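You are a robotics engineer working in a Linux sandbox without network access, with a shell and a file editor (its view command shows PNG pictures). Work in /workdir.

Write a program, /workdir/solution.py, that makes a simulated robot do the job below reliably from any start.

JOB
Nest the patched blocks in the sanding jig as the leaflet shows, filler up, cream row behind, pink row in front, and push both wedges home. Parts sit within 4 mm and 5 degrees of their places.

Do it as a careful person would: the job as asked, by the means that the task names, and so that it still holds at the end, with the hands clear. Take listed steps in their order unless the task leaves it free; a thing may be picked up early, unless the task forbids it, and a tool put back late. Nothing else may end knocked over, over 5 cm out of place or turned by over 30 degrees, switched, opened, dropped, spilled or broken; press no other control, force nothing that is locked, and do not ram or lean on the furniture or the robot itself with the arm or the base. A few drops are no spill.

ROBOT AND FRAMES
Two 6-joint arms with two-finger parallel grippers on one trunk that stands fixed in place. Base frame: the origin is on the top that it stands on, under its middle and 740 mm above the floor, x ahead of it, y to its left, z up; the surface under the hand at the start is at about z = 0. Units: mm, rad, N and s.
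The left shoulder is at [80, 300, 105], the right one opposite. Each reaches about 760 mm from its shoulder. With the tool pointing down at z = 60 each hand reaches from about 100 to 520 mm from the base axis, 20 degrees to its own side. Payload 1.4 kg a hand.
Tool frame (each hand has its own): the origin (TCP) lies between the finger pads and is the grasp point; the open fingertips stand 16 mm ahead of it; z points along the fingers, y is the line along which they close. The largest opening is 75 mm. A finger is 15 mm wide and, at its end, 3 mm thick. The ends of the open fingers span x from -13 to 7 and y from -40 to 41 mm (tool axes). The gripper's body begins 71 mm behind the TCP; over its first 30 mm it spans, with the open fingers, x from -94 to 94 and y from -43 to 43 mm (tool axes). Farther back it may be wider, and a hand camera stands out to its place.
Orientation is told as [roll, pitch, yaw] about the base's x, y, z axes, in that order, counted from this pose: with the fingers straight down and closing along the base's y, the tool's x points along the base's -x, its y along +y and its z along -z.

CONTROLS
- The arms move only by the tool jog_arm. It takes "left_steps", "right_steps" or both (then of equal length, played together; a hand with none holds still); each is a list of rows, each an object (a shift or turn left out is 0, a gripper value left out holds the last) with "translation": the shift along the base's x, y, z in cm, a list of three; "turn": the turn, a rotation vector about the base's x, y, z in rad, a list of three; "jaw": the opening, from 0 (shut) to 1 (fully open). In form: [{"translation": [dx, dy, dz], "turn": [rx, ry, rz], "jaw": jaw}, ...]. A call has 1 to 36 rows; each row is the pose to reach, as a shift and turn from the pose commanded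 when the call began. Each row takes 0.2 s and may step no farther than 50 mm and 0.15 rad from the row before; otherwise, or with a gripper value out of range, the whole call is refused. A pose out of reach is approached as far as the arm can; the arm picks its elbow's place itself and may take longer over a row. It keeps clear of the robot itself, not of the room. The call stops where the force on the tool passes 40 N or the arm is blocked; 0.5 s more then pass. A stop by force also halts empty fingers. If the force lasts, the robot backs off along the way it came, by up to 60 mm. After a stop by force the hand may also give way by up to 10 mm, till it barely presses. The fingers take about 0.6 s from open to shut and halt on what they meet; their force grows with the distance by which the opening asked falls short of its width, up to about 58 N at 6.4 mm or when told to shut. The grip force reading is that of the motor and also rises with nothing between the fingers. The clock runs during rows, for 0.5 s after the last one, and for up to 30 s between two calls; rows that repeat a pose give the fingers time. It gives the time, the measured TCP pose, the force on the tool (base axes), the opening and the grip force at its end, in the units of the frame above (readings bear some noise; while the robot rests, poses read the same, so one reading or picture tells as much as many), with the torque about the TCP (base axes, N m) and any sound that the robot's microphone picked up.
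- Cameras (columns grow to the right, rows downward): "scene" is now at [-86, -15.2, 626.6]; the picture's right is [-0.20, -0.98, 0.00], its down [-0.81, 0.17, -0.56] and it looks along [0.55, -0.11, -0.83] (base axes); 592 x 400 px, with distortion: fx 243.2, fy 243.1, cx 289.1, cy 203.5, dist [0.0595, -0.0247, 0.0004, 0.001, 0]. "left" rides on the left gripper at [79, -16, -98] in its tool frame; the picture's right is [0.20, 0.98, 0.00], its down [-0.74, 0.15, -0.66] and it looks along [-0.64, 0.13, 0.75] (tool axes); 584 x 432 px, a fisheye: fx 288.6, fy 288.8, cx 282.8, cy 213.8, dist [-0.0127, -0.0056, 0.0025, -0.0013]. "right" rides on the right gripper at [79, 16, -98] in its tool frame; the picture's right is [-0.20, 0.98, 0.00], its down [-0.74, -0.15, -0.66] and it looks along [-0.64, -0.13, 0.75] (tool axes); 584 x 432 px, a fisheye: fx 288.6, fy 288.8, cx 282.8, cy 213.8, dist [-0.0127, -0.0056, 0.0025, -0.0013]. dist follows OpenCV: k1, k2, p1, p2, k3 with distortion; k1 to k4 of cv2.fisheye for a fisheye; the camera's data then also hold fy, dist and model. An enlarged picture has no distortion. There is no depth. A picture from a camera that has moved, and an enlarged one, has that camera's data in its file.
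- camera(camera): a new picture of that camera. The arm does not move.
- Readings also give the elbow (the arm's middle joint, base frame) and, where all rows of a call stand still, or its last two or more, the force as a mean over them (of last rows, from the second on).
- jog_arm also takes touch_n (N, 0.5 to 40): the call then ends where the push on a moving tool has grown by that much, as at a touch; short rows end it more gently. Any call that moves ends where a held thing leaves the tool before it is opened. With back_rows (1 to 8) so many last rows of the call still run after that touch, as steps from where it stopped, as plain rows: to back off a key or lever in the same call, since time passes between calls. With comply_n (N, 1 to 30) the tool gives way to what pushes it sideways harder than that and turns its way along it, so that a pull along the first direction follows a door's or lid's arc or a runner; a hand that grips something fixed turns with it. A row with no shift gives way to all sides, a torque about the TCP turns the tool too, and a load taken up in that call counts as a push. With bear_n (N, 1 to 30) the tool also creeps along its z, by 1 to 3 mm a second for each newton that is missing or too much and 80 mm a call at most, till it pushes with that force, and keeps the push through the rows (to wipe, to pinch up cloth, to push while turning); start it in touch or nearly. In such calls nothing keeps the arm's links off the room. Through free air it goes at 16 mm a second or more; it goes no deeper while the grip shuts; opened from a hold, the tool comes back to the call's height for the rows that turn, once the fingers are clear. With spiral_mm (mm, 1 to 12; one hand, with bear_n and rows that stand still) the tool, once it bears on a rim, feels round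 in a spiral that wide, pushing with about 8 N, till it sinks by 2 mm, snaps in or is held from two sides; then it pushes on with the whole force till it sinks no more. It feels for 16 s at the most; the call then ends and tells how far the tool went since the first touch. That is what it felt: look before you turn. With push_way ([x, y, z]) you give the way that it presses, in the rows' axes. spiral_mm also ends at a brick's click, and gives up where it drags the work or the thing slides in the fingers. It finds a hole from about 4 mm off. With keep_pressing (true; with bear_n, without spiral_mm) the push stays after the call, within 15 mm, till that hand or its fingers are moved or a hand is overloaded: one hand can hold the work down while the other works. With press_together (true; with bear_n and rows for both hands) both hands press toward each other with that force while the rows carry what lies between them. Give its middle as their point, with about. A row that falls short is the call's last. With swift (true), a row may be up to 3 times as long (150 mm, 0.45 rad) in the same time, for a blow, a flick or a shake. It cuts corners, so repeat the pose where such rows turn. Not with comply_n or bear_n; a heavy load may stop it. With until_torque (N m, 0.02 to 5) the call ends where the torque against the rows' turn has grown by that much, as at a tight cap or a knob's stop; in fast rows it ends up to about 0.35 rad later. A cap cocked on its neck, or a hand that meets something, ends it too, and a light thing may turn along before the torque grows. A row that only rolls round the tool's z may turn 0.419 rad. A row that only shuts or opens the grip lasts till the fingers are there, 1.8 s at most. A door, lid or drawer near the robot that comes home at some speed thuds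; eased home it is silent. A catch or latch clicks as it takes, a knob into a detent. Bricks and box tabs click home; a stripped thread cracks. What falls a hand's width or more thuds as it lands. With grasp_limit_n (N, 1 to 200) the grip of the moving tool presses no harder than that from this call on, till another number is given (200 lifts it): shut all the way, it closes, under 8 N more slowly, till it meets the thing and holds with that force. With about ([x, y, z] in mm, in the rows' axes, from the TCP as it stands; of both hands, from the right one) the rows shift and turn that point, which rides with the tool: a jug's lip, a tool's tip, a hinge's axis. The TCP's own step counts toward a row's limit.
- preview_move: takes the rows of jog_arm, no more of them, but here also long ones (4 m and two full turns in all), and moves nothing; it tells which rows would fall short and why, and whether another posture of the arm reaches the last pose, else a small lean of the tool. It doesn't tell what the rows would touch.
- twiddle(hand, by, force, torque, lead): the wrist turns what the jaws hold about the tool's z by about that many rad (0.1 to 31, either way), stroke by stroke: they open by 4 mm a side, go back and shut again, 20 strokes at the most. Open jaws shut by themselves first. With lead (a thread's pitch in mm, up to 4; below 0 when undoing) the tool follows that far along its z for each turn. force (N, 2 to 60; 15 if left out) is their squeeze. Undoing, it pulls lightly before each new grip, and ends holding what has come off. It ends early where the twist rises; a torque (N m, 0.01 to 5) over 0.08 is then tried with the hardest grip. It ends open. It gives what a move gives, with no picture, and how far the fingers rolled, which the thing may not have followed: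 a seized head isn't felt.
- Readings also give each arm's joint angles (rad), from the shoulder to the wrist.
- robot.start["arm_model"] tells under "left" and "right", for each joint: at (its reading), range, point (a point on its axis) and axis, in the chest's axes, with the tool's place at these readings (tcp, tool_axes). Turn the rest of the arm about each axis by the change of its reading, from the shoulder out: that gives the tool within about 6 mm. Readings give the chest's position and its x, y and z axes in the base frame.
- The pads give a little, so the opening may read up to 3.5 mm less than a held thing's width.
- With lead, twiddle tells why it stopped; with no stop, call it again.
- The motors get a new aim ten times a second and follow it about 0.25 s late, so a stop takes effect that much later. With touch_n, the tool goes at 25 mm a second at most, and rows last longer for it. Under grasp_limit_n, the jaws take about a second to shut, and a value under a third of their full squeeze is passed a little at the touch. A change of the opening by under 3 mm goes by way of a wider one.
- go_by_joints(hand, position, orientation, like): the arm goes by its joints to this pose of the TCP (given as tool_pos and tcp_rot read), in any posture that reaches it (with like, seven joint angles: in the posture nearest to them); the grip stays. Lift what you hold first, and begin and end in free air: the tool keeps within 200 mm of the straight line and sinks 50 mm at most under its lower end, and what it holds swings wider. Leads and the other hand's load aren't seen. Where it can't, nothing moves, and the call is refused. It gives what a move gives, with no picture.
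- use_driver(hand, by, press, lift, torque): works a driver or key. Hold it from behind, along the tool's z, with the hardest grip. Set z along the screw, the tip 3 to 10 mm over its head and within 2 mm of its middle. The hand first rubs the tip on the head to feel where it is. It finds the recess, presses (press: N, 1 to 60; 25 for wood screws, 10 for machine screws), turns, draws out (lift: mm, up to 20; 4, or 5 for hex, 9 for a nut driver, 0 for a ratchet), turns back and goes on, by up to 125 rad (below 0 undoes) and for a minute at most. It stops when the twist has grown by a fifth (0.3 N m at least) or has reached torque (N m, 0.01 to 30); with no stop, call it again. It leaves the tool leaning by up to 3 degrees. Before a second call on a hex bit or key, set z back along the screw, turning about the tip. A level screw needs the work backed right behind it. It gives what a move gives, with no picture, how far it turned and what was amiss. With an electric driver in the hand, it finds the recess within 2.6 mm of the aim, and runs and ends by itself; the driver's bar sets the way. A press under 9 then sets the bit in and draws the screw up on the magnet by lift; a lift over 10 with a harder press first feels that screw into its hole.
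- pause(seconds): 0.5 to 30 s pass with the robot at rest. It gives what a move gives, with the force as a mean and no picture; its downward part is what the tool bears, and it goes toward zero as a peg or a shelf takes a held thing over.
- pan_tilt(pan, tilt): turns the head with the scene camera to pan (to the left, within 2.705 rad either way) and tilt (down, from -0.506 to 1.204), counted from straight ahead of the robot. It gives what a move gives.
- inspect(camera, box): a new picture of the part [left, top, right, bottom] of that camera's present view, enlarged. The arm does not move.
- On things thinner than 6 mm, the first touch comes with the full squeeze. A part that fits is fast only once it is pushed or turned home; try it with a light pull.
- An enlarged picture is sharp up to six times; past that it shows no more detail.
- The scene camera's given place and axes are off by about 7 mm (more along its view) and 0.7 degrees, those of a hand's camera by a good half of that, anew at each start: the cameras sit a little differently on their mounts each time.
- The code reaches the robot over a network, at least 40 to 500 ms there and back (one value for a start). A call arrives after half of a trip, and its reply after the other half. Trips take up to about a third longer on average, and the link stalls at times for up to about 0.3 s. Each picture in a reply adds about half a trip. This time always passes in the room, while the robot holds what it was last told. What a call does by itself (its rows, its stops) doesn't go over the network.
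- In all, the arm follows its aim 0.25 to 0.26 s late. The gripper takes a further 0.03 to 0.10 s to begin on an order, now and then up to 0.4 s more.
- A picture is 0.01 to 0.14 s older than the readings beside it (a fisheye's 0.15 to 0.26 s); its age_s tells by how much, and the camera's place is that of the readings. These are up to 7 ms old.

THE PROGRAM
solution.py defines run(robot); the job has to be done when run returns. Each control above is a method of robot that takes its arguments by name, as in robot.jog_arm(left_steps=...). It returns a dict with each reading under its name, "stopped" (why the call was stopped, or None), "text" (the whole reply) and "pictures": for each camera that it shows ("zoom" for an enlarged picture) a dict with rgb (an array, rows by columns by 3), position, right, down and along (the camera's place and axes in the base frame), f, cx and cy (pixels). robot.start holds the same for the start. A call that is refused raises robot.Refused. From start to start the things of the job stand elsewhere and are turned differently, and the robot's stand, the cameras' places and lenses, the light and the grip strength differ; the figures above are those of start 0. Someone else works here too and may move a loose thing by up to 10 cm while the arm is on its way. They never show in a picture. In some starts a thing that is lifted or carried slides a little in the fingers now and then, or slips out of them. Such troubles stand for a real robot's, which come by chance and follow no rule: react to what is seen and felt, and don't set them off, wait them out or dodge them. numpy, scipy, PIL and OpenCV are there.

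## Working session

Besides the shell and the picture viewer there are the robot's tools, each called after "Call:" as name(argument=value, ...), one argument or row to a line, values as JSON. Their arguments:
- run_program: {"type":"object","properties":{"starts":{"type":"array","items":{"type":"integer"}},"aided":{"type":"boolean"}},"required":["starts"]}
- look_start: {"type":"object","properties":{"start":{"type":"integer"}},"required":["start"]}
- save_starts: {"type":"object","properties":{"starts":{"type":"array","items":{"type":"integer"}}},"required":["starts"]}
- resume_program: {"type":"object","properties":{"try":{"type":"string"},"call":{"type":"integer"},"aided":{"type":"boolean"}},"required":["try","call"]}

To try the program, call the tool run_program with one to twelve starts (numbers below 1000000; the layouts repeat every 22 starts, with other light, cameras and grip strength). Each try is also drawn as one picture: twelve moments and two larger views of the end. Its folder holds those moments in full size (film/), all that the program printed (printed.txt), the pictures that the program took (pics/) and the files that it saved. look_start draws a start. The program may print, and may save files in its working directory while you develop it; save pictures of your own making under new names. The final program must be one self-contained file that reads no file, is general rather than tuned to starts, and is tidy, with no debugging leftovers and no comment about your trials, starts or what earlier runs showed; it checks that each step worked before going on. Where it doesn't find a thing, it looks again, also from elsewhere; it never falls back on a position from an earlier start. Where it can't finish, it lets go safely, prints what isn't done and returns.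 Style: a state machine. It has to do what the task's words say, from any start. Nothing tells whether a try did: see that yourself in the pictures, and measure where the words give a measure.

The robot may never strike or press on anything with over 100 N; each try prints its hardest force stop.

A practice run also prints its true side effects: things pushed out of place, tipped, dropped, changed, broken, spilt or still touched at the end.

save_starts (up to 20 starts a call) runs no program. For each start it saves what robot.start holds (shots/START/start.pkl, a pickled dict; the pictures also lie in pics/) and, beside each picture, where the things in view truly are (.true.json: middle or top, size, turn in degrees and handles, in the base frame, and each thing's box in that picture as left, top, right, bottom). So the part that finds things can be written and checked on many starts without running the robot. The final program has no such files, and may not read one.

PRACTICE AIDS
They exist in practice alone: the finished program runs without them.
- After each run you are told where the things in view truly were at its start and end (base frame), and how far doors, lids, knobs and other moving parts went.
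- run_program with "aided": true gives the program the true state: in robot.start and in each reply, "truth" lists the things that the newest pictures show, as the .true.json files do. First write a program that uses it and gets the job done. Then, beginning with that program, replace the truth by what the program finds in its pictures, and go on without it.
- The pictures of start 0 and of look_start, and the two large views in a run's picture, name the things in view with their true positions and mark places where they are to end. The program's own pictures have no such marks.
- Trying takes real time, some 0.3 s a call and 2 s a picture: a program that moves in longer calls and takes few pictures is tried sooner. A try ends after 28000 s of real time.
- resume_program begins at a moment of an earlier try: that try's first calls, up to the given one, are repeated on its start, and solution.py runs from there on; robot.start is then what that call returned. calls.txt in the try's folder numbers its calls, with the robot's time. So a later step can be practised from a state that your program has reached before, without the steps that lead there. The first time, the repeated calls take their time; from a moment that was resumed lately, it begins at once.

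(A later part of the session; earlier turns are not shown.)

```bash
cd /workdir && sed -n 1,300p src/g_plan.py
```

```text
from f_scene import *


# ---------------------------------------------------------------- planning

LEANS = np.arange(-50, 51, 5) * DEG
RADII = (None, 400, 300, 210, 170)  # at which a hand may swing round its arm's base; None is its own
EASINGS = np.array(sorted(lattice(np.arange(0, 200, 10), np.arange(7) * -0.07), key=lambda way: way @ [1, -400]))
CARRY = 44.0            # height of a carried part's underside
OVER_JIG = 57.0         # the same above the jig
TILT = 60 * DEG         # an overturned part that is let go so far tilted sinks onto its next face
UNDER_HAND = lattice(np.arange(-70, 71, 20), np.arange(-130, -20, 20), [4])     # the room that the hand then needs
HOVER = 1.2             # a part is let go this far above the board, so that it slides freely till then


def lowest_at(tool, z):
    """The tool, raised or lowered so that the lowest point of its fingers is at that height."""
    return raised(tool, z - apply(tool, FINGERS[1].corners)[:, 2].min())


class Grip:
    """A way to hold a part: the tool's pose in the part's frame, and how awkward that is."""

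    def __init__(self, shape, station, bite, flip, lean):
        x, y, self.width, off_centre = station
        pads = shift(x, y) @ turn(z=flip) @ turn(y=lean) @ DOWN
        self.pose, self.bite = lowest_at(pads @ shift(1.5, 0, 4 - TIP), shape.height - bite), bite
        self.cost = off_centre + (lean / (25 * DEG)) ** 2


# Stations are x and y on the part, its width there, and a cost for being off its middle.
STATIONS = {BLOCK: [(0, 0, 35.8, 0)], BAR: [(x, 0, 20, abs(x) / 30) for x in (0, -35, 35, -70, 70)],
            WEDGE: [(42, 0, 38, 0), (8, 8.2, 21.7, 1)]}
BITES = {BLOCK: (8.5, 16), BAR: (12, 13), WEDGE: (10, 14)}      # how far down the fingers hold: in the jig, elsewhere
STATIONS |= {shape: [(0, 0, 2 * shape.high[1] + 0.5, 0)] for shape in sum(OVERTURNED.values(), [])}
BITES |= {shape: (max(9, shape.height - 20),) * 2 for shape in sum(OVERTURNED.values(), [])}


@cache
def grips_on(shape, deep=False, aside=0.0):
    return [Grip(shape, (x + aside, *rest), BITES[shape][deep], flip, lean)
            for x, *rest in STATIONS[shape] for flip in (0, np.pi) for lean in LEANS]


def overshot(slide):
    """The slide, lengthened by what the joints' friction and play swallow."""
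    length = np.linalg.norm(slide)
    return slide * (1 + min(1.0, 1.5 / length)) if length else slide


def parked_tool(side):
    return from_polar(side, [2.4 * side, 335, 125, 0, 0, -0.15])


def parked_body(side):
    return hand_of(parked_tool(side), WIDEST) + links_of(side, joints_for(side, parked_tool(side)))


def within_reach(arm, place):
    """The polar place, drawn toward the middle of the arm's reach and leant outward as far as it needs."""
    drawn = place + EASINGS @ [[0, np.sign(380 - place[1]), 0, 0, 0, 0], [0, 0, 0, 0, np.sin(place[3]), np.cos(place[3])]]
    return drawn[np.argmax(arm.room(from_polar(arm.side, drawn)) > 0.05)]


def above(arm, tool, height):
    return from_polar(arm.side, within_reach(arm, polar(arm.side, raised(tool, height))))


def drawn_in(arm, tool):
    """The tool, shifted toward the arm's base by the few mm that it may be out of reach."""
    tools = from_polar(arm.side, polar(arm.side, tool) - np.outer(np.arange(10), [0, 1, 0, 0, 0, 0]))
    return tools[np.argmax(arm.room(tools) > 0.015)]


def polar_line(side, a, b):
    count = int(np.abs((b - a) * [max(a[1], b[1]), 1, 1, 200, 200, 200]).max() / 18) + 1
    return list(from_polar(side, np.linspace(a, b, count + 1)[1:]))


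def mishaps(poses, tools, height, angle=12 * DEG):
    """How many of the poses lie near each of the tool poses, within that height and that angle."""
    count = np.zeros(np.shape(tools)[:-2])
    for pose in poses:
        offsets = (tools - pose)[..., :3, 3] / [20, 20, height]
        cosine = ((tools * pose)[..., :3, :3].sum((-1, -2)) - 1) / 2
        count += (np.linalg.norm(offsets, axis=-1) < 1) & (cosine > np.cos(angle))
    return count


def is_clear(arm, tools, opening, obstacles, margin, held=None):
    """Whether the arm reaches all the poses and keeps off the obstacles and off the robot itself."""
    tools = np.asarray(tools)
    if arm.room(tools).min() < min(0.025, 0.025 + margin / 100) or margin > 0 and mishaps(arm.barred, tools, 20).any():
        return False
    hand = hand_of(np.eye(4), opening)
    fingers = np.vstack([thing.skin() for thing in hand[:2] + [held] * bool(held)])
    body = np.vstack([thing.skin() for thing in hand[2:]])
    for points, gap in ((fingers, margin), (body, margin + 4)):
        if clearance(swept(tools, points), obstacles, gap) < gap:
            return False
    links, gap = [links_of(arm.side, q) for q in arm.joints(tools)], margin + 8
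    if clearance(np.vstack([link.skin() for own in links for link in own[1:]]), obstacles + STAND, gap) < gap:
        return False
    whole = np.vstack([fingers, body])
    return all(clearance(apply(tool, whole), STAND, 30) >= margin + 5 and
               clearance(apply(tool, whole), own[:2], 30) >= margin + 13
               for tool, own in zip(arm.on_stand(tools), links))


def route(arm, start, goal, opening, obstacles, held=None, radii=RADII, margin=5):
    """Legs that lead up, round the arm's base and down to the goal; a held part stays level if it can."""
    @cache
    def leg(p, q):
        return polar_line(arm.side, np.array(p), np.array(q))

    @cache
    def is_free(p, q, gap):
        return is_clear(arm, leg(p, q), opening, obstacles, gap, held)

    a, b = tuple(polar(arm.side, start)), tuple(polar(arm.side, goal))
    for height in max(a[2], b[2], 0 if held else 90) + np.array([0, 18, 45, 100, 180]):
        up, over = (tuple(within_reach(arm, np.r_[end[:2], height, end[3:]])) for end in (a, b))
        if not all(is_free(*span) for span in ((over, over, margin), (up, up, margin), (a, up, -4), (over, b, 0))):
            continue
        turnings = (up[3:], over[3:]), (over[3:], over[3:]), (up[3:], up[3:]), ((a[3], 0, 0), (b[3], 0, 0))
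        for (early, late), radius in product(turnings, radii):
            marks = [up, (a[0], radius or up[1], height, *early), (b[0], radius or over[1], height, *late), over]
            spans = list(zip(marks, marks[1:]))
            if all(arm.room(leg(*span)).min() > 0.025 for span in spans) and all(
                    is_free(*span, margin) for span in spans):
                return [leg(p, q) for p, q in [(a, up), *spans, (over, b)] if p != q] or [[goal]]
    return None


def grip_costs(arm, poses, grips, lift):
    """How awkward each grip is on a part at each of the poses; infinite where the arm can't."""
    tools = np.asarray(poses)[..., None, :, :] @ np.array([grip.pose for grip in grips])
    room = np.minimum(arm.room(tools), arm.room(raised(tools, lift)))
    from_mast = np.linalg.norm((tools @ [-30, 0, -100, 1])[..., :2] - STAND[0].pose[:2, 3], axis=-1)
    costs = 0.06 / np.maximum(room, 0.06) + [grip.cost / 2 for grip in grips] + np.clip((170 - from_mast) / 12, 0, 4)
    costs += 3 * mishaps(arm.shunned, tools, 150) + 7 * mishaps(arm.barred, tools, 60)
    costs += 2.5 * mishaps(arm.barred, tools, 60, np.pi / 2)
    return np.where((room > 0.06) & (costs < 9), costs, np.inf)


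class Transfer:
    """One part taken by one arm to a goal: a place in the jig, or a spot on the table."""

    def __init__(self, arm, part, grip, goal, place=None):
        self.arm, self.part, self.grip, self.goal, self.place = arm, part, grip, goal, place
        self.tilts = goal is not None and goal[2, 2] < np.cos(TILT / 2)
        self.opening = grip.width + 16
        self.release = grip.width + (6 if self.tilts or place and place.push else 13)

    def way_in(self):
        """The tool's poses from where it looks at the part down to where it grips."""
        tool = self.part.pose @ self.grip.pose
        return [above(self.arm, tool, CARRY), raised(tool, self.grip.bite + 6), tool]

    def way_down(self):
        """The tool's poses from where it looks at the goal down to where it lets go."""
        tool = self.goal @ (inverse(self.arm.held.pose) if self.arm.held else self.grip.pose)
        if not self.place:
            tool = max(tool, lowest_at(tool, 3), key=lambda pose: pose[2, 3])
        return [raised(tool, OVER_JIG - BOARD if self.place else CARRY), tool]


class Stroke:
    """Shut fingers that come down on or beside a part and slide it: to a place in the jig, or along the table."""

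    def __init__(self, arm, part, tools, place=None):
        self.arm, self.part, self.place = arm, part, place
        self.relative = [inverse(part.pose) @ tool for tool in tools]

    def tools(self):
        return [self.part.pose @ pose for pose in self.relative]


STROKE_LENGTHS = np.arange(10, 101, 5)
STROKE_WAYS = np.array([apply(turn(z=angle), [1, 0, 0]) for angle in np.arange(24) * 15 * DEG])
STROKE_AXES = np.array([turn(z=swing) @ turn(y=-lean) @ turn(z=twist) @ DOWN for swing, lean, twist in lattice(
    np.r_[0, 25, -25] * DEG, np.r_[0, 10, -10, 20, -20, 30, -30, 40:76:5] * DEG, [np.pi / 2, -np.pi / 2, 0])
    if not swing or lean >= 40 * DEG])
BLADE = np.vstack([finger.rim[finger.rim[:, 2] > -12] for finger in FINGERS.values()])


class TopContact:
    """A point on a part's top (in its frame), on which a finger bears to drag it along. It may well slip."""

    trust, gap, depths = 0.1, 0.0, (0.3,)

    def __init__(self, point, normal):
        self.point, self.normal = point, normal

    @classmethod
    def all_for(cls, shape, way):
        spots = shape.inside[(shape.gap(shape.inside) < -5) & (np.abs(shape.inside[:, 0]) < 45)]
        return cls.steady(shape, way, spots, 0 * spots)

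    @classmethod
    def steady(cls, shape, way, spots, normals):
        """Of the spots at which the part will neither spin nor tip, the most central and the foremost."""
        spots = spots * [1, 1, 0] + [0, 0, shape.height]
        aside = np.abs(np.cross(spots - shape.inside.mean(0), way)[:, 2])
        fit = np.flatnonzero((aside < 16) & (shape.gap(spots + 20 * way - [0, 0, 5]) < 0))
        chosen = (fit[aside[fit].argmin()], fit[(spots[fit] @ way).argmax()]) if len(fit) else ()
        return [cls(spots[k], normals[k]) for k in chosen]

    def suits(self, pointing, outward):
        return True

    def pressed(self, tool):
        """The tool, aimed so much lower that the soft arm keeps the touch; it is softer the more the tool leans."""
        return raised(tool, -18 + 12 * tool[2, 2] ** 2)

    def starts(self, pose, bearing):
        """Tool poses, the most upright first, with the shut fingers just short of the contact."""
        point, outward, starts = apply(pose, self.point), pose[:3, :3] @ self.normal, []
        for axes, depth in product(turn(z=bearing) @ STROKE_AXES, self.depths):
            if self.suits(axes[:3, 2], outward):
                tool = raised(axes, point[2] - depth - apply(axes, BLADE)[:, 2].min())
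                low = apply(tool, BLADE)
                low = low[low[:, 2] < point[2]]
                front = np.average(low, 0, np.exp((low.mean(0) - low) @ outward / 1.5))
                starts.append(shift(*(point - front + self.gap * outward)[:2]) @ tool)
        return np.reshape(starts, (-1, 4, 4))


class EdgeContact(TopContact):
    """A point on a part's far edge, on which a leaning finger bears with its tip just beyond it."""

    trust, gap = 0.7, 2.5

    @classmethod
    def all_for(cls, shape, way):
        behind = (shape.weights == 1) & (shape.sides[:, 1] @ way < -0.5)
        return cls.steady(shape, way, shape.points[behind], shape.sides[behind, 1])

    def suits(self, pointing, outward):
        return pointing @ outward > 0.4


class SideContact(TopContact):
    """A point on a part's side, behind its middle, at which a finger pushes."""

    trust, gap, depths = 1.0, 5.0, (16, 9)

    @classmethod
    def all_for(cls, shape, way):
        for aside in (0, 5, -5):
            ray = shape.inside.mean(0) + aside * np.cross(way, [0, 0, 1]) - np.outer(np.arange(0, 200, 0.5), way)
            point = ray[np.argmax(shape.gap(ray) > 0)]
            normal = (shape.gap(point + 3 * np.eye(3)) - shape.gap(point - 3 * np.eye(3))) / 6
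            if normal @ way < -0.82:
                yield cls(np.r_[point[:2], shape.height], normal * [1, 1, 0])

    def suits(self, pointing, outward):
        return pointing[2] < -np.cos(66 * DEG)

    def pressed(self, tool):
        return raised(tool, -3)


class Planner:
    """Chooses which arm takes which part, and how."""

    def __init__(self, scene):
        self.scene, self.arms = scene, scene.rig.arms

    def next_move(self, places):
        """The move that comes next on the way to filling the first of the places that are left."""
        scene, place = self.scene, places[0]
        for part in scene.parts:
            if scene.is_lined_up(part, place) and (move := self.push(part, place)):
                return move
        astray = [part for part in scene.spare() if not scene.is_loose(part)
                  and not any(scene.is_lined_up(part, later) for later in places[1:])]
        for part in sorted(astray, key=lambda part: apart(scene.on_jig(part), place.pose)[0]):
            if move := part.kind == place.kind and self.direct(part, place) or self.staged(part):
                return move
        if len(places) > len(PLACES) - 3 and (move := self.gathering(places)):
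            return move
        parts = [part for part in scene.parts if part.kind == place.kind and scene.is_loose(part)]
        parts = self.ranked(parts, [later for later in places if later.kind == place.kind])
        for plan, part in product((self.direct, self.staged), parts):
            if move := plan(part, place):
                return move
        parts.sort(key=lambda part: self.hardship(part, part.pose))
        return next(filter(None, map(self.easing, parts)), None)

    def obstacles(self, arm, but=None):
        return self.scene.obstacles(but) + parked_body(-arm.side)

    def goals(self, place):
        goal = self.scene.jig.pose @ place.release
        return [goal, goal @ turn(z=np.pi)] if place.kind == "bar" else [goal]

    def can_come(self, arm, tool, opening):
        return route(arm, parked_tool(arm.side), tool, opening, self.obstacles(arm))
```

```bash
cd /workdir && sed -n 301,600p src/g_plan.py
```

```text
    def can_pick(self, move):
        """Whether the fingers get down beside the part; narrows their opening as far as that needs."""
        hover, near, tool = move.way_in()
        for play, margin in ((16, 2), (10, 1.5), (5, 0.3)):
            move.opening = move.grip.width + play
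            if is_clear(move.arm, line(hover, near, 15) + line(near, tool, 8), move.opening,
                        self.obstacles(move.arm, move.part), margin):
                return True
        return False

    def can_put(self, move, margin=0.3):
        """Whether the fingers get down at the goal; they push a part that is a little off back into its place."""
        homes = {self.scene.occupant(place): self.scene.jig.pose @ place.pose for place in PLACES}
        obstacles = [thing.at(homes.get(thing, thing.pose)) for thing in self.obstacles(move.arm, move.part)]
        return is_clear(move.arm, line(*move.way_down(), 15), move.release, obstacles, margin)

    def can_carry(self, move):
        held = move.part.at(inverse(move.grip.pose))
        return self.can_come(move.arm, move.way_in()[0], move.opening) and route(
            move.arm, move.way_in()[0], move.way_down()[0], move.grip.width, self.obstacles(move.arm, move.part), held)

    def direct_ways(self, part, place):
        """The transfers of the part straight to the place that the arms reach, with their costs, best first."""
        grips, ways = grips_on(part.shape, aside=place.aside), []
        for arm in self.arms if part.shape.is_upright else ():
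            for goal in self.goals(place):
                costs = grip_costs(arm, part.pose, grips, 16) + grip_costs(arm, goal, grips, OVER_JIG - BOARD)
                ways += [(cost, Transfer(arm, part, grip, goal, place)) for cost, grip in zip(costs, grips) if cost < 9]
        return sorted(ways, key=lambda way: way[0])

    def ranked(self, parts, places):
        """The parts in the order that suits the first place, given that the others need parts too."""
        if len(parts) < 2:
            return parts
        costs = np.array([[min([cost for cost, _ in self.direct_ways(part, place)], default=4) for place in places]
                          for part in parts]).clip(0, 4)

        def total(k):
            rest = np.delete(costs, k, 0)[:, 1:]
            return costs[k, 0] + rest[linear_sum_assignment(rest)].sum()

        return [parts[k] for k in sorted(range(len(parts)), key=total)]

    def direct(self, part, place):
        fit = (move for _, move in self.direct_ways(part, place) if self.can_pick(move) and self.can_put(move))
        return next((move for move, _ in zip(fit, range(3)) if self.can_carry(move)), None)

    def free_spots(self, part, keep_free=()):
        """Poses on the table where the part would lie well clear of everything."""
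        spots = lattice(np.arange(-420, 61, 35), np.arange(-490, 491, 35), np.arange(12) * 30 * DEG)
        poses = np.array([self.scene.jig.pose @ planar(*spot) for spot in spots])
        points = swept(poses, part.shape.foot)
        free = apply(inverse(self.scene.jig.pose), points)[:, 0] > -480
        for thing in self.scene.things(but=part) + STAND + list(keep_free):
            near = np.flatnonzero(np.linalg.norm(points - thing.pose[:3, 3], axis=1) < thing.shape.radius + 40)
            free[near] &= thing.gap(points[near]) > (45 if thing in STAND else 30)
        return poses[free.reshape(len(poses), -1).all(1)]

    def staged(self, part, place=None, keep_free=()):
        """A transfer to a handy spot on the table; with a place, to one from which it goes there directly.

        An overturned part is tilted over its lower edge there.
        """
        spots = self.free_spots(part, keep_free)
        costs = np.linalg.norm(spots[:, :3, 3] - part.pose[:3, 3], axis=1) / 400 + self.hardship(part, spots) / 25
        if not part.shape.is_upright:
            costs = costs + (20 - self.gaps(part, spots, UNDER_HAND, 20)) / 5
            place, spots = None, spots @ shift(y=part.shape.low[1]) @ turn(x=TILT) @ shift(y=-part.shape.low[1])
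        if place:
            costs = costs + self.onward_costs(part, spots, place)
        grips = grips_on(part.shape, self.scene.is_loose(part))
        ways = []
        for arm in self.arms:
            picks = grip_costs(arm, part.pose, grips, 22)
            usable = [k for k in np.argsort(picks) if picks[k] < 9]
            usable = (k for k in usable if self.can_pick(Transfer(arm, part, grips[k], None)))
            for k, _ in zip(usable, range(6)):
                totals = costs + picks[k] + grip_costs(arm, spots, grips[k:k + 1], CARRY)[:, 0]
                ways += [(totals[n], Transfer(arm, part, grips[k], spots[n])) for n in np.argsort(totals)[:12]]
        for cost, move in sorted(ways, key=lambda way: way[0])[:30]:
            if cost < np.inf and self.can_put(move) and (not place or self.leads_on(move, place)) and self.can_carry(move):
                return move
        return None

    def onward_costs(self, part, spots, place):
        grips, costs = grips_on(part.shape, aside=place.aside), np.full(len(spots), np.inf)
        for arm in self.arms:
            for goal in self.goals(place):
                puts = grip_costs(arm, goal, grips, OVER_JIG - BOARD)
                usable = (k for k in np.argsort(puts)
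                          if puts[k] < 9 and self.can_put(Transfer(arm, part, grips[k], goal, place)))
                for k, _ in zip(usable, range(4)):
                    costs = np.minimum(costs, puts[k] + 2 * grip_costs(arm, spots, grips[k:k + 1], CARRY)[:, 0])
        return costs

    def leads_on(self, move, place):
        """Whether the part could go straight to the place after the transfer."""
        pose, move.part.pose = move.part.pose, move.goal
        onward = self.direct(move.part, place)
        move.part.pose = pose
        return onward

    def unloading(self, move):
        """The transfer, turned toward a spot on the table that suits the way the part is held now."""
        arm = move.arm
        spots = self.free_spots(move.part, keep_free=[move.part.at(move.goal)])
        tools = spots @ inverse(arm.held.pose)
        costs = np.linalg.norm(spots[:, :3, 3] - arm.tool[:3, 3], axis=1) + 100 * np.abs(
            arm.joints(tools)[:, 5] - arm.joints(arm.tool)[5])
        costs[~(np.minimum(arm.room(tools), arm.room(raised(tools, CARRY))) > 0.08)] = np.inf
        for k in np.argsort(costs)[:20]:
            new = Transfer(arm, move.part, move.grip, spots[k])
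            if self.can_put(new) and route(arm, arm.tool, new.way_down()[0], arm.opening, self.obstacles(arm), arm.held):
                return new
        return None

    # ------------------------------------------------------------ parts that the fingers don't get round

    def nearest_arm(self, part):
        return min(self.arms, key=lambda arm: np.linalg.norm(part.pose[:3, 3] - arm_base(arm.side)))

    def distance(self, part):
        return np.linalg.norm(part.pose[:3, 3] - arm_base(self.nearest_arm(part).side))

    def gaps(self, part, poses, points, limit):
        """For the part at each of the poses, how far these points of it are from all else, up to the limit."""
        points = swept(poses.reshape(-1, 4, 4), np.array(points, float))
        gaps = np.full(len(points), float(limit))
        for thing in self.scene.things(but=part) + STAND:
            near = np.linalg.norm(points - thing.pose[:3, 3], axis=1) < thing.shape.radius + limit
            if near.any():
                gaps[near] = np.minimum(gaps[near], thing.gap(points[near]))
        return gaps.reshape(*poses.shape[:-2], -1).min(-1)

    def hardship(self, part, poses):
        """About how many mm the part lacks, at each of the poses, to lie where fingers easily get round it."""
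        offsets = poses[..., None, :3, 3] - [arm_base(arm.side) for arm in self.arms]
        radius = np.linalg.norm(offsets, axis=-1)
        lengthwise = np.abs((offsets * poses[..., None, :3, 0]).sum(-1)) / radius
        reach = np.maximum(radius - 460 - 150 * lengthwise, 200 - radius).clip(0) + 0.2 * np.abs(radius - 340)
        x, y, width, _ = STATIONS[part.shape][0]
        beside = self.gaps(part, poses, [(x, y + side * (width / 2 + 6), 20) for side in (1, -1)], 12)
        return reach.min(-1) + 4 * (12 - beside) + 0.5 * (110 - self.gaps(part, poses, [(x, y, 150)], 110))

    def lane(self, part):
        """The part at poses along the straight way into the nearest arm's easy reach."""
        offset, radius = part.pose[:3, 3] - arm_base(self.nearest_arm(part).side), self.distance(part)
        easy = np.clip(radius + np.clip(340 - radius, -70, 70), 230, 520)
        end = shift(*offset * (easy / radius - 1)) @ part.pose
        return [part.at(pose) for pose in [part.pose] + line(part.pose, end, 25)]

    def gathering(self, places):
        """A move that fetches a far part while the jig is still low enough to reach over."""
        far = [part for part in self.scene.parts if self.scene.is_loose(part) and self.distance(part) > 570]
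        lanes = {part: self.lane(part) for part in far}
        for part in sorted(far, key=self.distance):
            place = next((place for place in places[::-1] if place.kind == part.kind), None)
            keep_free = [thing for other in far if other is not part for thing in lanes[other]]
            if move := self.staged(part, place, keep_free) or self.staged(part, None, keep_free) or self.easing(part):
                return move
        return None

    def easing(self, part):
        """A move that makes a part easier to pick up: another one is taken out of its way, or it is slid."""
        lane = self.lane(part)
        points = np.vstack([thing.skin() for thing in lane])
        blockers = [other for other in self.scene.parts
                    if other is not part and self.scene.is_loose(other) and other.least_gap(points, 22) < 22]
        blockers.sort(key=lambda other: self.hardship(other, other.pose))
        for other in blockers:
            if move := self.staged(other, keep_free=lane):
                return move
        return next(filter(None, map(self.stroke, [part] + blockers)), None)

    def stroke(self, part):
        """The stroke that is likeliest to leave a loose part handier."""
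        poses = part.pose @ np.array([[shift(*length * way) for length in STROKE_LENGTHS] for way in STROKE_WAYS])
        gains = self.hardship(part, part.pose) - self.hardship(part, poses) - 0.05 * STROKE_LENGTHS
        gaps = self.gaps(part, poses, part.shape.foot, 10)
        gains[np.maximum.accumulate(gaps < self.gaps(part, part.pose, part.shape.foot, 10) - 1, axis=1)] = 0
        options = [(gain.max() * contact.trust, contact, way, STROKE_LENGTHS[gain.argmax()])
                   for gain, way in zip(gains, STROKE_WAYS) if gain.max() > 5
                   for kind in (SideContact, EdgeContact, TopContact) for contact in kind.all_for(part.shape, way)]
        strokes = (self.stroke_for(part, *option[1:]) for option in sorted(options, key=lambda option: -option[0]))
        return next(filter(None, strokes), None)

    def stroke_for(self, part, contact, way, length):
        arm = self.nearest_arm(part)
        starts = contact.starts(part.pose, polar(arm.side, part.pose @ DOWN)[0])
        ends = shift(*(length + contact.gap) * (part.pose[:3, :3] @ way)) @ starts
        usable = (np.minimum(arm.room(starts), arm.room(ends)) > 0.026) & (mishaps(arm.shunned, starts, 150) < 2)
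        obstacles = self.obstacles(arm, part)
        pairs = (pair for pair in zip(starts[usable], ends[usable]) if is_clear(arm, pair, 0, obstacles, 2))
        for (start, end), _ in zip(pairs, range(5)):
            hover = above(arm, start, 35)
            down = line(hover, raised(start, 20), 10) + line(raised(start, 20), start, 10)
            if is_clear(arm, down + line(start, end, 15), 0, obstacles, 2) and is_clear(
                    arm, down, 0, [part], -1) and self.can_come(arm, hover, 0):
                stroke = Stroke(arm, part, [hover, contact.pressed(start), contact.pressed(end)])
                stroke.expected = part.pose @ shift(*length * way); stroke.top = type(contact).__name__[:-7]  #dev
                return stroke
        return None

    def viewpoints(self):
        """Arms and tool poses from which a hand's camera sees spots worth a look, with those spots, best first."""
        scene, found = self.scene, []
        for arm in self.arms:
            for bearing, radius, twist in lattice(np.arange(-1.2, 2.3, 0.35), [250, 400], [-1.4, -0.7, 0, 0.7, 1.4]):
                tool = from_polar(arm.side, [bearing * arm.side, radius, 120, twist, 0, 0])
                rays = apply(inverse(tool @ arm.mount), scene.cells)
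                seen = (np.abs(rays[:, 0]) < 0.7 * rays[:, 2]) & (np.abs(rays[:, 1] / rays[:, 2] + 0.05) < 0.3)
                seen &= np.linalg.norm(rays, axis=1) < 380
                if scene.unseen[seen].sum() > 0.4:
                    found.append((arm, tool, seen))
        return sorted(found, key=lambda view: -scene.unseen[view[2]].sum())

    # ------------------------------------------------------------ the last millimetres

    def entry(self, move):
        """The poses through which a held part goes from above the jig to its goal."""
        goal, place = move.goal, move.place
        if place.kind == "bar":
            end = -np.sign(goal[:3, 0] @ move.arm.tool[:3, 0])      # the end that the camera sees goes in first
            aside = np.zeros(3) if place.push else (self.scene.jig.pose @ place.pose - goal)[:3, 3]
            marks = ((-4.5, OVER_JIG - 3, 2), (-4.5, 30, 2), (4, 30, 2), (3, BOARD + 6, 0), (0, BOARD + HOVER, 0))
            poses = [shift(*aside) @ goal @ shift(x * end, 0, z - BOARD) @ turn(y=tilt * DEG * end) for x, z, tilt in marks]
            return poses + [shift(*overshot(-aside)) @ poses[-1]]
        if place.kind == "wedge":
            return [raised(goal, OVER_JIG - BOARD), raised(goal, HOVER)]
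        movable = [part for part in self.scene.parts if apart(part.pose, goal)[0] < 60 + part.shape.radius]
        outline = apply(goal, BLOCK.rim[BLOCK.rim[:, 2] == FOOT] + [0, 0, 8])
        offsets = lattice(np.arange(-8, 8.1, 0.5), np.arange(-8, 8.1, 0.5), [0]) @ goal[:3, :3].T
        points = outline + offsets[:, None]
        from_parts = np.min([part.gap(points).min(1) for part in movable] + [np.full(len(offsets), 9)], axis=0)
        from_jig, far = self.scene.jig.gap(points).min(1), np.linalg.norm(offsets, axis=1)
        upper = offsets[np.argmax(np.minimum(from_parts, 3.5) - 0.15 * far)]
        lower = offsets[np.argmax(np.minimum(np.minimum(from_jig, 2.5), from_parts + 1.8) - 0.15 * far)]
        trace("entry", upper @ self.scene.jig.pose[:3, :3], lower @ self.scene.jig.pose[:3, :3], np.max(np.minimum(from_parts, 3.5)))  #dev
        past, home = upper + overshot(lower - upper), lower + overshot(-lower) + self.scene.jig.pose[:3, 0]
        marks = ((upper, OVER_JIG - 3), (upper, FENCE + 2), (past, FENCE + 2),
                 (lower, BOARD + 10), (home, BOARD + 10), (home, BOARD + HOVER))
        return [shift(*offset[:2], z - BOARD) @ goal for offset, z in marks]

    def push(self, part, place):
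        """The stroke that pushes a lined-up part to its place."""
        way = np.r_[place.push, 0.0]
        home = place.pose[:3, 3] + {BAR: (-10, 0, 0), WEDGE: (-2, -50, 0)}[part.shape]
        return self.shove(part, home, way, -(self.scene.miss(part, place.pose)[:3] @ way), place)

    def unjamming(self, bar):
        """The stroke that pushes a bar's end off the rail before which it is caught, if it is."""
        out, other = sorted(apply(self.scene.on_jig(bar), [(-171, 0, 0), (171, 0, 0)]), key=lambda end: end[0])
        way = np.array([0, np.sign(other[1]), 0])
        return other[0] - out[0] > 8 and self.shove(bar, out + 12 * way - [2, 0, 0], way, 14)

    def shove(self, part, home, way, length, place=None):
        """The stroke that takes a point on the part's side that far along a way to its home (jig's frame)."""
        ways, across = [], turn(z=np.arctan2(way[1], way[0]) + np.pi / 2)
        for flip, lean, side_lean in lattice([0, np.pi], LEANS[2:-2], [0, -15 * DEG, 15 * DEG]):
            tips = shift(*home) @ across @ turn(z=flip) @ turn(y=lean) @ turn(x=side_lean)
            tool = lowest_at(tips @ DOWN @ shift(1.5, 0, 6 - TIP), BOARD + 7)
            before, end = (self.scene.jig.pose @ shift(*way * mm) @ tool for mm in (-length - 11, -5))
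            tools = [raised(before, 34), before, end]
            for arm in self.arms:
                room = arm.room(tools).min()
                if room > 0.06:
                    ways.append((0.06 / room + (lean ** 2 + 4 * side_lean ** 2) / (25 * DEG) ** 2, arm, tools))
        for _, arm, tools in sorted(ways, key=lambda way: way[0]):
            if is_clear(arm, line(*tools[:2], 10), 0, self.obstacles(arm), 1) and is_clear(
                    arm, line(*tools[1:], 10), 0, self.obstacles(arm, part), 1) and self.can_come(arm, tools[0], 0):
                return Stroke(arm, part, tools, place)
        return None
```

```bash
cd /workdir && cat src/h_job.py
```

```text
from g_plan import *


# ---------------------------------------------------------------- the job, as a state machine

SQUEEZE, TOUCH, PUSH = 40.0, 12.0, 22.0     # N
OVERSHOOT = {BAR: 28.0, WEDGE: 17.0}        # how far the soft arm is aimed beyond a push's end
HIGHEST = {BLOCK: 11, BAR: 5, WEDGE: 9}     # how far above the board a part may at most be let go
PATIENCE, MOST_STEPS = 10, 90               # troubles without progress; steps in all


class Job:
    """Each state does one step, checks it, and returns the next state."""

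    def __init__(self, robot):
        self.rig = Rig(robot)
        self.scene = Scene(self.rig)
        self.planner = Planner(self.scene)
        self.move = None
        self.trained = False
        self.pushed, self.pushes = set(), []    # places pushed home since the rows last changed; all pushes
        self.troubles = self.steps = self.most_filled = self.tries = self.searches = 0

    def run(self):
        state = self.calibrate
        while state:
            trace("STATE", state.__name__)  #dev
            try:
                state = state()
            except Trouble as trouble:
                arm = self.move and self.move.arm
                self.note_trouble(trouble, arm, arm and arm.tool)
                state = self.recover if self.troubles <= PATIENCE + 2 else self.let_go

    def note_trouble(self, trouble, arm=None, tool=None):
        """Tells of a step that failed, and makes the arm shun the pose at which it did."""
        print(f"trouble: {trouble}")
        trace("TROUBLE", trouble)  #dev
        self.troubles += 1
        if arm:
            arm.shunned.append(tool)

    # ------------------------------------------------------------ moves that the states share

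    def travel(self, arm, goal, opening=None):
        obstacles = self.scene.obstacles() + self.rig.other(arm).body()
        span = arm.opening if opening is None else opening
        radii = RADII if self.scene.jig else (210,)
        for margin, stops in product((9, 4, 0), [[]] if arm.held else [[], [parked_tool(arm.side)]]):
            ways = [route(arm, a, b, span, obstacles, arm.held, radii, margin)
                    for a, b in zip([arm.tool] + stops, stops + [goal])]
            if all(ways):
                arm.local_error = np.zeros(6)
                arm.go(sum(ways, []), opening, pace=0.7 if arm.held else 1.0)
                return
        raise Trouble(f"the {arm.name} arm has no free way")

    def park(self, *arms):
        for arm in arms:
            if apart(arm.tool, parked_tool(arm.side))[0] > 60:
                self.travel(arm, parked_tool(arm.side), min(arm.opening, 50))

    def come_over(self, arm, part, hover, opening):
        """Brings the hand to where hover() says, and makes sure by sight that the part is under it."""
        self.park(self.rig.other(arm))
        self.travel(arm, hover(), opening)
        seen = False
        for _ in range(3):
            found = self.scene.track([self.scene.look(arm, sure=False, moved=part)], part)
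            seen = seen if found is None else found
            if not seen:
                self.scene.forget(part)
                raise Trouble(f"the {NAMES[part.kind]} is not where it was")
            distance, angle = apart(arm.tool, hover())
            if distance < 6 and angle < 4 * DEG:
                return
            arm.go([[hover()]], pace=0.5)
        raise Trouble(f"the hand doesn't get over the {NAMES[part.kind]}")

    def holds(self, arm):
        return abs(arm.opening - self.move.grip.width + 1) < 4.5

    def check_hold(self, arm):
        if not self.holds(arm):
            raise Trouble(f"the {NAMES[self.move.part.kind]} is not between the fingers")

    # ------------------------------------------------------------ getting to know the bench

    def calibrate(self):
        for arm in self.rig.arms:
            if not arm.find_mount():
                raise Trouble(f"the {arm.name} hand's camera doesn't show the fingers")
        return self.survey

    def survey(self):
        self.move = None
        self.park(*self.rig.arms)
        if not self.scene.survey():
            self.rig.call("pan_tilt", pan=(0.0, 0.6, -0.6)[self.troubles % 3], tilt=0.95)
            raise Trouble("the jig is not in sight")
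        self.searches = 0
        return self.search if self.trained else self.train

    def train(self):
        """Each hand looks at the bench from a few sides, which shows how its arm's readings err."""
        self.trained = True
        for arm in self.rig.arms:
            self.park(self.rig.other(arm))
            bearing, radius = polar(arm.side, self.scene.jig.pose @ shift(-90))[:2]
            for swing, nearer, twist in ((0, 210, 0), (-0.3, 110, 1.0), (0.3, 110, -1.0)):
                tool = from_polar(arm.side, [bearing + swing, np.clip(radius - nearer, 240, 420), 115, twist, 0, 0])
                if self.planner.can_come(arm, tool, WIDEST):
                    self.travel(arm, tool, WIDEST)
                    self.scene.look(arm, sure=False)
        return self.search

    def search(self):
        """Looks with a hand's camera for parts that the head's camera didn't find."""
        if len(self.scene.parts) < len(PLACES) and self.searches < 10:
            for arm, tool, seen in self.planner.viewpoints()[:25]:
                if self.planner.can_come(arm, tool, WIDEST):
                    self.searches += 1
                    self.scene.unseen[seen] = 0
                    self.park(self.rig.other(arm))
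                    self.travel(arm, tool, WIDEST)
                    self.scene.look_for_parts(arm)
                    return self.search
        return self.choose

    # ------------------------------------------------------------ choosing the next step

    def places_left(self):
        return [place for place in PLACES if not self.scene.occupant(place) or place.push and place not in self.pushed]

    def is_spent(self):
        return self.troubles >= PATIENCE or self.steps > MOST_STEPS

    def choose(self):
        places = self.places_left()
        if len(PLACES) - len(places) > self.most_filled:
            self.most_filled, self.troubles = len(PLACES) - len(places), 0
        self.steps += 1
        if not places or self.is_spent():
            return self.review
        if self.scene.changed:
            return self.survey
        self.move, self.tries = None, 0
        return self.begin(self.planner.next_move(places), f"no part in sight can be brought to be the {places[0].name}")

    def begin(self, move, otherwise):
        if not move:
            raise Trouble(otherwise)
        self.move = move
        if isinstance(move, Stroke):
            state = self.push if move.place else self.slide
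        else:
            state = self.carry if move.arm.held else self.approach
        trace("PLAN", move.place and move.place.name, getattr(move, "top", state.__name__), move.arm.name, move.part.kind, xyw(self.scene.on_jig(move.part)), *([polar(move.arm.side, t) for t in move.tools()[1:]] + [xyw(inverse(self.scene.jig.pose) @ getattr(move, "expected", move.part.pose))] if isinstance(move, Stroke) else [xyw(inverse(self.scene.jig.pose) @ move.goal), move.opening, polar(move.arm.side, move.part.pose @ move.grip.pose), polar(move.arm.side, move.goal @ move.grip.pose)]))  #dev
        return state

    # ------------------------------------------------------------ moving a part

    def approach(self):
        move = self.move
        self.come_over(move.arm, move.part, lambda: move.way_in()[0], max(move.opening, 50))
        return self.grasp

    def grasp(self):
        move, arm = self.move, self.move.arm
        hover, near, tool = move.way_in()
        arm.go([[near]], move.opening, pace=0.5)
        arm.go([[tool]], pace=0.3, touch_n=TOUCH)
        if arm.tool[2, 3] > tool[2, 3] + 1.8:
            arm.go([[raised(tool, tool[2, 3] - arm.tool[2, 3])]], pace=0.3, touch_n=TOUCH)
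        if arm.tool[2, 3] > tool[2, 3] + 3.5:
            raise Trouble(f"the fingers don't get down beside the {NAMES[move.part.kind]}")
        arm.set_jaw(0, grasp_limit_n=SQUEEZE)
        self.check_hold(arm)
        self.scene.parts.remove(move.part)
        arm.held, arm.gripped = move.part.at(inverse(arm.tool) @ move.part.pose), inverse(move.grip.pose)
        if move.place and apart(move.part.pose, move.goal)[0] < 12 and not move.place.push:
            return self.adjust
        arm.go([[near], [hover]], pace=0.4)
        self.check_hold(arm)
        arm.snap(self.scene.things())
        return self.carry

    def carry(self):
        move, arm = self.move, self.move.arm
        self.travel(arm, move.way_down()[0])
        self.check_hold(arm)
        return self.seat if move.place else self.tip_over if move.tilts else self.set_down

    def set_down(self):
        move, arm = self.move, self.move.arm
        self.scene.look(arm, sure=False)
        tool = move.way_down()[1]
        arm.go([[raised(tool, 10)]], pace=0.5)
        arm.move([[raised(tool, -1)]], pace=0.3, touch_n=TOUCH)
        self.check_hold(arm)
        if arm.tool[2, 3] > tool[2, 3] + 6:
            raise Trouble(f"something lies under the {NAMES[move.part.kind]}")
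        return self.release

    def tip_over(self):
        """Stands the tilted part on its edge and draws the fingers from under it; the survey tells how it lies."""
        move, arm = self.move, self.move.arm
        self.scene.look(arm, sure=False)
        tool = move.way_down()[1]
        arm.go([[raised(tool, 14)]], pace=0.5)
        arm.move([[raised(tool, -8)]], pace=0.2, touch_n=TOUCH)
        trace("TIP", step_between(tool, arm.tool) * U, step_between(arm.aim, arm.reading) * U)  #dev
        self.check_hold(arm)
        self.scene.lose(arm)
        arm.relax(move.release)
        back = shift(*move.goal[:3, 2] * (move.grip.bite + 22)) @ arm.tool
        arm.go([[back], [above(arm, back, 50)]], pace=0.3)
        return self.survey

    def seat(self):
        """Lowers the held part into the jig, past one edge at a time, till it hangs just over the board."""
        move, arm = self.move, self.move.arm
        self.tries += 1
        if self.tries > 5:
            raise Trouble(f"the {move.place.name} doesn't go in")
        self.scene.look(arm)
        if not self.planner.can_put(move, margin=-3.5):
            raise Trouble(f"the {NAMES[move.part.kind]} has slid too far in the fingers")
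        poses = self.planner.entry(move)
        tools = [pose @ inverse(arm.held.pose) for pose in poses]
        distance, angle = apart(arm.tool, tools[0])
        arm.go([[tools[0]]], pace=0.4)
        if distance > 16 or angle > 4 * DEG:
            return self.seat
        arm.move([[tool] for tool in tools[1:]], pace=0.3, touch_n=TOUCH)
        self.check_hold(arm)
        return self.adjust

    def adjust(self):
        """Looks whether the held part is down in its place, and slides it by what it is off."""
        move, arm = self.move, self.move.arm
        foot, highest = move.part.shape.foot, HIGHEST[move.part.shape]
        for slides in range(4):
            self.scene.look(arm)
            misses = apply(arm.load.pose, foot) - apply(move.goal, foot)
            off, up = np.linalg.norm(misses[:, :2], axis=1).max(), misses[:, 2].max()
            trace("SEAT", self.tries, slides, step_between(inverse(self.scene.jig.pose) @ move.goal, self.scene.on_jig(arm.load)) * U)  #dev
            if off < 2.3 + slides and up < (highest if slides else 4.5):
                return self.release
            if off > 12 or up > 1.5 * highest or slides == 3:
                break
            tool = shift(*arm.lead(2)[:2]) @ move.way_down()[1]
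            arm.move([[raised(arm.tool, 3)], [raised(tool, max(up, HOVER) + 3)]], pace=0.3, touch_n=TOUCH)
            arm.move([[raised(tool, HOVER)]], pace=0.3, touch_n=TOUCH)
            self.check_hold(arm)
        arm.go([[raised(arm.tool, OVER_JIG - arm.load.pose[2, 3])]], pace=0.3)
        self.check_hold(arm)
        return self.seat

    def release(self):
        move, arm = self.move, self.move.arm
        move.part.pose = levelled(arm.load.pose, self.scene.floor_at(arm.load.pose))
        high = arm.load.pose[2, 3] > BOARD + 4
        self.scene.put_down(move.part)
        arm.held = None
        if move.place and move.place.kind != "wedge":
            self.pushed.clear()
        arm.relax(move.release)
        arm.go([[raised(arm.tool, move.grip.bite + 8)], [above(arm, arm.tool, 38)]], pace=0.5)
        return self.press if high and move.part.shape is BLOCK else self.verify

    def press(self):
        """Presses down a block that was let go high, in case it hangs between its neighbours."""
        move, arm = self.move, self.move.arm
        tool = raised(move.part.pose @ move.grip.pose, move.grip.bite)
        arm.set_jaw(0)
        arm.move([[raised(tool, 14)], [raised(tool, -5)]], pace=0.3, touch_n=TOUCH)
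        trace("PRESSED", step_between(tool, arm.tool) * U)  #dev
        arm.go([[raised(tool, 12)], [above(arm, tool, 30)]], pace=0.4)
        arm.set_jaw(move.release)
        return self.verify

    def verify(self):
        move, arm = self.move, self.move.arm
        if not self.scene.track([self.scene.look(arm, sure=False, moved=move.part)], move.part):
            raise Trouble(f"the {NAMES[move.part.kind]} doesn't lie where it was put")
        return self.choose

    def slide(self):
        """Slides a part with shut fingers."""
        move, arm = self.move, self.move.arm
        self.come_over(arm, move.part, lambda: move.tools()[0], 0)
        start, end = (drawn_in(arm, tool) for tool in move.tools()[1:])
        self.scene.forget(move.part)
        arm.move([[raised(start, 25)], [start]], pace=0.3, touch_n=TOUCH)
        arm.move([line(start, end, 20)], pace=0.2, touch_n=TOUCH)
        arm.go([[raised(arm.tool, 20)], [above(arm, arm.tool, 45)]], pace=0.4)
        return self.follow

    def follow(self):
        """Surveys the bench, and checks that the slid part has left its spot."""
        move, state = self.move, self.survey()
        start, end = move.tools()[1:]
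        if any(apart(part.pose, move.part.pose)[0] < apart(start, end)[0] / 5 for part in self.scene.parts):
            self.note_trouble(f"the {NAMES[move.part.kind]} didn't follow the fingers", move.arm, start)
        else:
            self.troubles = 0
        return state

    def push(self):
        move, arm, place = self.move, self.move.arm, self.move.place
        hover, before, end = move.tools()
        self.come_over(arm, move.part, lambda: hover, 0)
        way = self.scene.jig.pose[:3, :2] @ place.push
        beyond = OVERSHOOT[move.part.shape] + min(16, 8 * self.pushes.count(place))
        self.pushes.append(place)
        arm.go([[hover], [before]], pace=0.3, touch_n=TOUCH)
        arm.move([line(before, shift(*beyond * way) @ end, 10)], pace=0.3, touch_n=PUSH)
        trace("PUSHED", (arm.tool[:3, 3] - end[:3, 3]) @ way, step_between(end, arm.tool) * U)  #dev
        short = max(0, (end[:3, 3] - arm.tool[:3, 3]) @ way)
        back = shift(*-(short + 4) * way) @ end
        arm.go([[back], [raised(back, 25)], [above(arm, back, 45)]], pace=0.4)
        move.part.pose = shift(*-short * way) @ self.scene.jig.pose @ place.pose
        self.scene.confirm([self.scene.look(arm, sure=False, moved=move.part)], move.part)
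        if self.scene.occupant(place):
            self.pushed.add(place)
            return self.inspect if place is FRONT_BAR else self.choose
        if place is FRONT_BAR:
            return self.unjam
        raise Trouble(f"the {place.name} is not home")

    def unjam(self):
        bar = self.move.part
        self.troubles += 1
        self.inspect()
        return self.begin(bar in self.scene.parts and self.planner.unjamming(bar), "the front bar is not home")

    def inspect(self):
        """Checks closely with the head's camera how the parts sit in the jig."""
        self.move = None
        self.park(*self.rig.arms)
        self.scene.inspect()
        trace("INSPECT", [tuple(np.round((self.scene.miss(q, p.pose) * U)[[0, 1, 5]], 1).tolist()) for p in PLACES for q in self.scene.parts if q.kind == p.kind and np.linalg.norm(self.scene.miss(q, p.pose)[:3]) < 20])  #dev
        return self.choose

    # ------------------------------------------------------------ mending and ending

    def recover(self):
        """Lifts the hands clear, sets down what is held, and starts over from a fresh look."""
        for arm in self.rig.arms:
            if arm.held and arm.opening < 8:
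                self.scene.lose(arm)
            if not arm.held and 3 < arm.opening < WIDEST - 20 and self.move and arm is self.move.arm:
                arm.relax(arm.opening + 6)
            if arm.tool[2, 3] < 85:
                arm.move([[raised(arm.tool, 15)], [above(arm, arm.tool, 40)]], pace=0.4)
            if arm.held:
                state = self.begin(self.planner.unloading(self.move), "there is no spot to set the part down")
                return self.shed if arm.askew or not self.holds(arm) else state
        return self.survey if all(arm.mount is not None for arm in self.rig.arms) else self.calibrate

    def shed(self):
        """Lowers a part that hangs askew in the fingers till it rests on the table."""
        move, arm = self.move, self.move.arm
        hover, tool = move.way_down()
        self.travel(arm, above(arm, hover, 35))
        arm.move([[hover], [tool]], pace=0.3, touch_n=TOUCH)
        self.scene.lose(arm)
        arm.relax(move.release + 8)
        arm.go([[above(arm, arm.tool, 50)]], pace=0.3)
        return self.survey

    def review(self):
        self.inspect()
        scene = self.scene
        self.pushed -= {place for place in WEDGES if not scene.is_home(place)}
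        if self.places_left() and not self.is_spent():
            self.troubles += 1
            return self.search
        return self.report

    def let_go(self):
        """Lowers what is still held till it rests, opens the fingers and lifts the hands."""
        for arm in self.rig.arms:
            with suppress(Trouble):
                if arm.held:
                    arm.move([[raised(arm.tool, -arm.load.pose[2, 3])]], pace=0.3, touch_n=TOUCH)
                    arm.held = None
                    arm.relax(arm.opening + 10)
                arm.move([[above(arm, arm.tool, max(0, 100 - arm.tool[2, 3]))]], pace=0.4)
        return self.report

    def report(self):
        left = [place.name for place in PLACES if not self.scene.is_home(place)]
        print("not done: " + ", ".join(left) if left else "done: all parts sit in their places")


def run(robot):
    Job(robot).run()
```

```bash
cd /workdir && cat tr.py && for s in 2 9 0; do echo "== $s"; grep -E "PLAN|TROUBLE|TIP|fallen|patch" runs/020_start$s/trace.txt | cut -c1-220; done
```

```text
"""tr.py RUN a b [regex] [width]: trace lines of calls a..b"""
import sys,re
a,b=int(sys.argv[2]),int(sys.argv[3]);pat=sys.argv[4] if len(sys.argv)>4 else '.';w=int(sys.argv[5]) if len(sys.argv)>5 else 150;n=0
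for l in open(f'/workdir/runs/{sys.argv[1]}/trace.txt'):
    m=re.match(r'\[(\d+)\]',l)
    if m and a<=int(m[1])<=b and re.search(pat,l):
        print(re.sub(r' +',' ',l.rstrip())[:w]);n+=1
        if n>=60: print('...');break
== 2
[33] PLAN None approach left cream [-116.79 -250.98  -94.32] [-415.52  482.25   30.  ] 51.80 [ -0.93 477.95  36.98  -0.72   0.    -0.26] [  1.56 317.12  33.99  -1.2    1.06  -0.16]
[48] TIP [-0.88  3.42 -1.75  1.34  0.5   0.41] [-0.8   3.32  6.24  1.32  0.49  0.4 ]
[61] patch [-13.09 644.97] 0.25
[89] PLAN None approach right wedge [  16.78 -310.48  -97.33] [-109.75 -358.23  -30.  ] 54.00 [  0.35 445.92  29.63  -2.05  -0.     0.17] [  0.29 292.17  31.27  -0.71   1.05   0.11]
[101] TIP [ 0.18  1.97 -2.18  1.51 -0.19 -0.17] [ 0.17  1.94  5.91  1.51 -0.19 -0.16]
[114] patch [ 330.84 -202.19] 0.49
[114] patch [ 274.84 -162.19] 0.46
[114] fallen 2 [-128.63 -369.08   -0.     -0.     -0.    143.82] 33.03
[114] fallen 2 [-150.85 -381.44    0.     -0.     -0.    144.42] 8.50
[114] patch [-13.09 644.97] 0.26
[142] PLAN None approach right wedge [-128.63 -369.08  143.81] [ -40.75 -490.    -90.  ] 39.50 [  0.34 288.1   36.45  -0.98  -0.    -0.09] [ -0.09 330.69  28.19   1.7   -1.05  -0.05]
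[155] TIP [ 2.84  0.36 -1.55 -0.17 -1.61  0.09] [ 2.86  0.39  6.52 -0.16 -1.62  0.09]
[169] patch [-13.09 648.97] 0.25
== 9
[30] PLAN None approach right cream [-133.52 -268.94  114.59] [ -74.48 -462.75  -30.  ] 51.80 [  0.3  314.58  36.45   1.71  -0.    -0.09] [ -0.35 364.52  33.73  -0.22   1.05  -0.05]
[42] TIP [ 0.03  1.83 -0.61  1.64 -0.09 -0.63] [ 0.48  1.62  7.44  1.6  -0.07 -0.77]
[55] patch [ 446.49 -446.86] 0.45
[55] patch [ 402.49 -418.86] 0.44
[55] fallen 4 [ -85.16 -484.43    0.      0.      0.    147.09] 54.55
[55] fallen 4 [ -85.15 -484.43    0.     -0.      0.    -32.92] 54.55
[55] PLAN None approach right cream [ -85.16 -484.43  147.08] [  -6.5  -451.25 -120.  ] 46.50 [ -0.33 367.41  36.45  -0.24  -0.    -0.09] [ -0.18 406.06  31.22   1.29  -1.05  -0.05]
[66] TIP [ 1.92 -0.07 -4.13 -0.24 -1.02 -0.36] [ 2.23 -0.09  3.76 -0.3  -1.03 -0.33]
[79] PLAN None approach right wedge [  45.45 -215.62   84.68] [-144.75 -498.23  -30.  ] 54.00 [  0.29 498.58  29.99   1.19   0.    -0.44] [ -0.52 312.5   31.45  -0.25   1.07  -0.26]
[86] TROUBLE the right arm was stopped: stopped in row 8 (right hand): the held thing left the tool; the commanded pose is now the measured one
== 0
[33] PLAN None approach left pink [-68.01 271.63  97.09] [-109.47  497.75 -150.  ] 51.80 [ -0.18 356.36  36.78  -1.28  -0.    -0.17] [  0.56 347.09  33.89   0.05  -1.05  -0.11]
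[36] TROUBLE the pink block is not where it was
```

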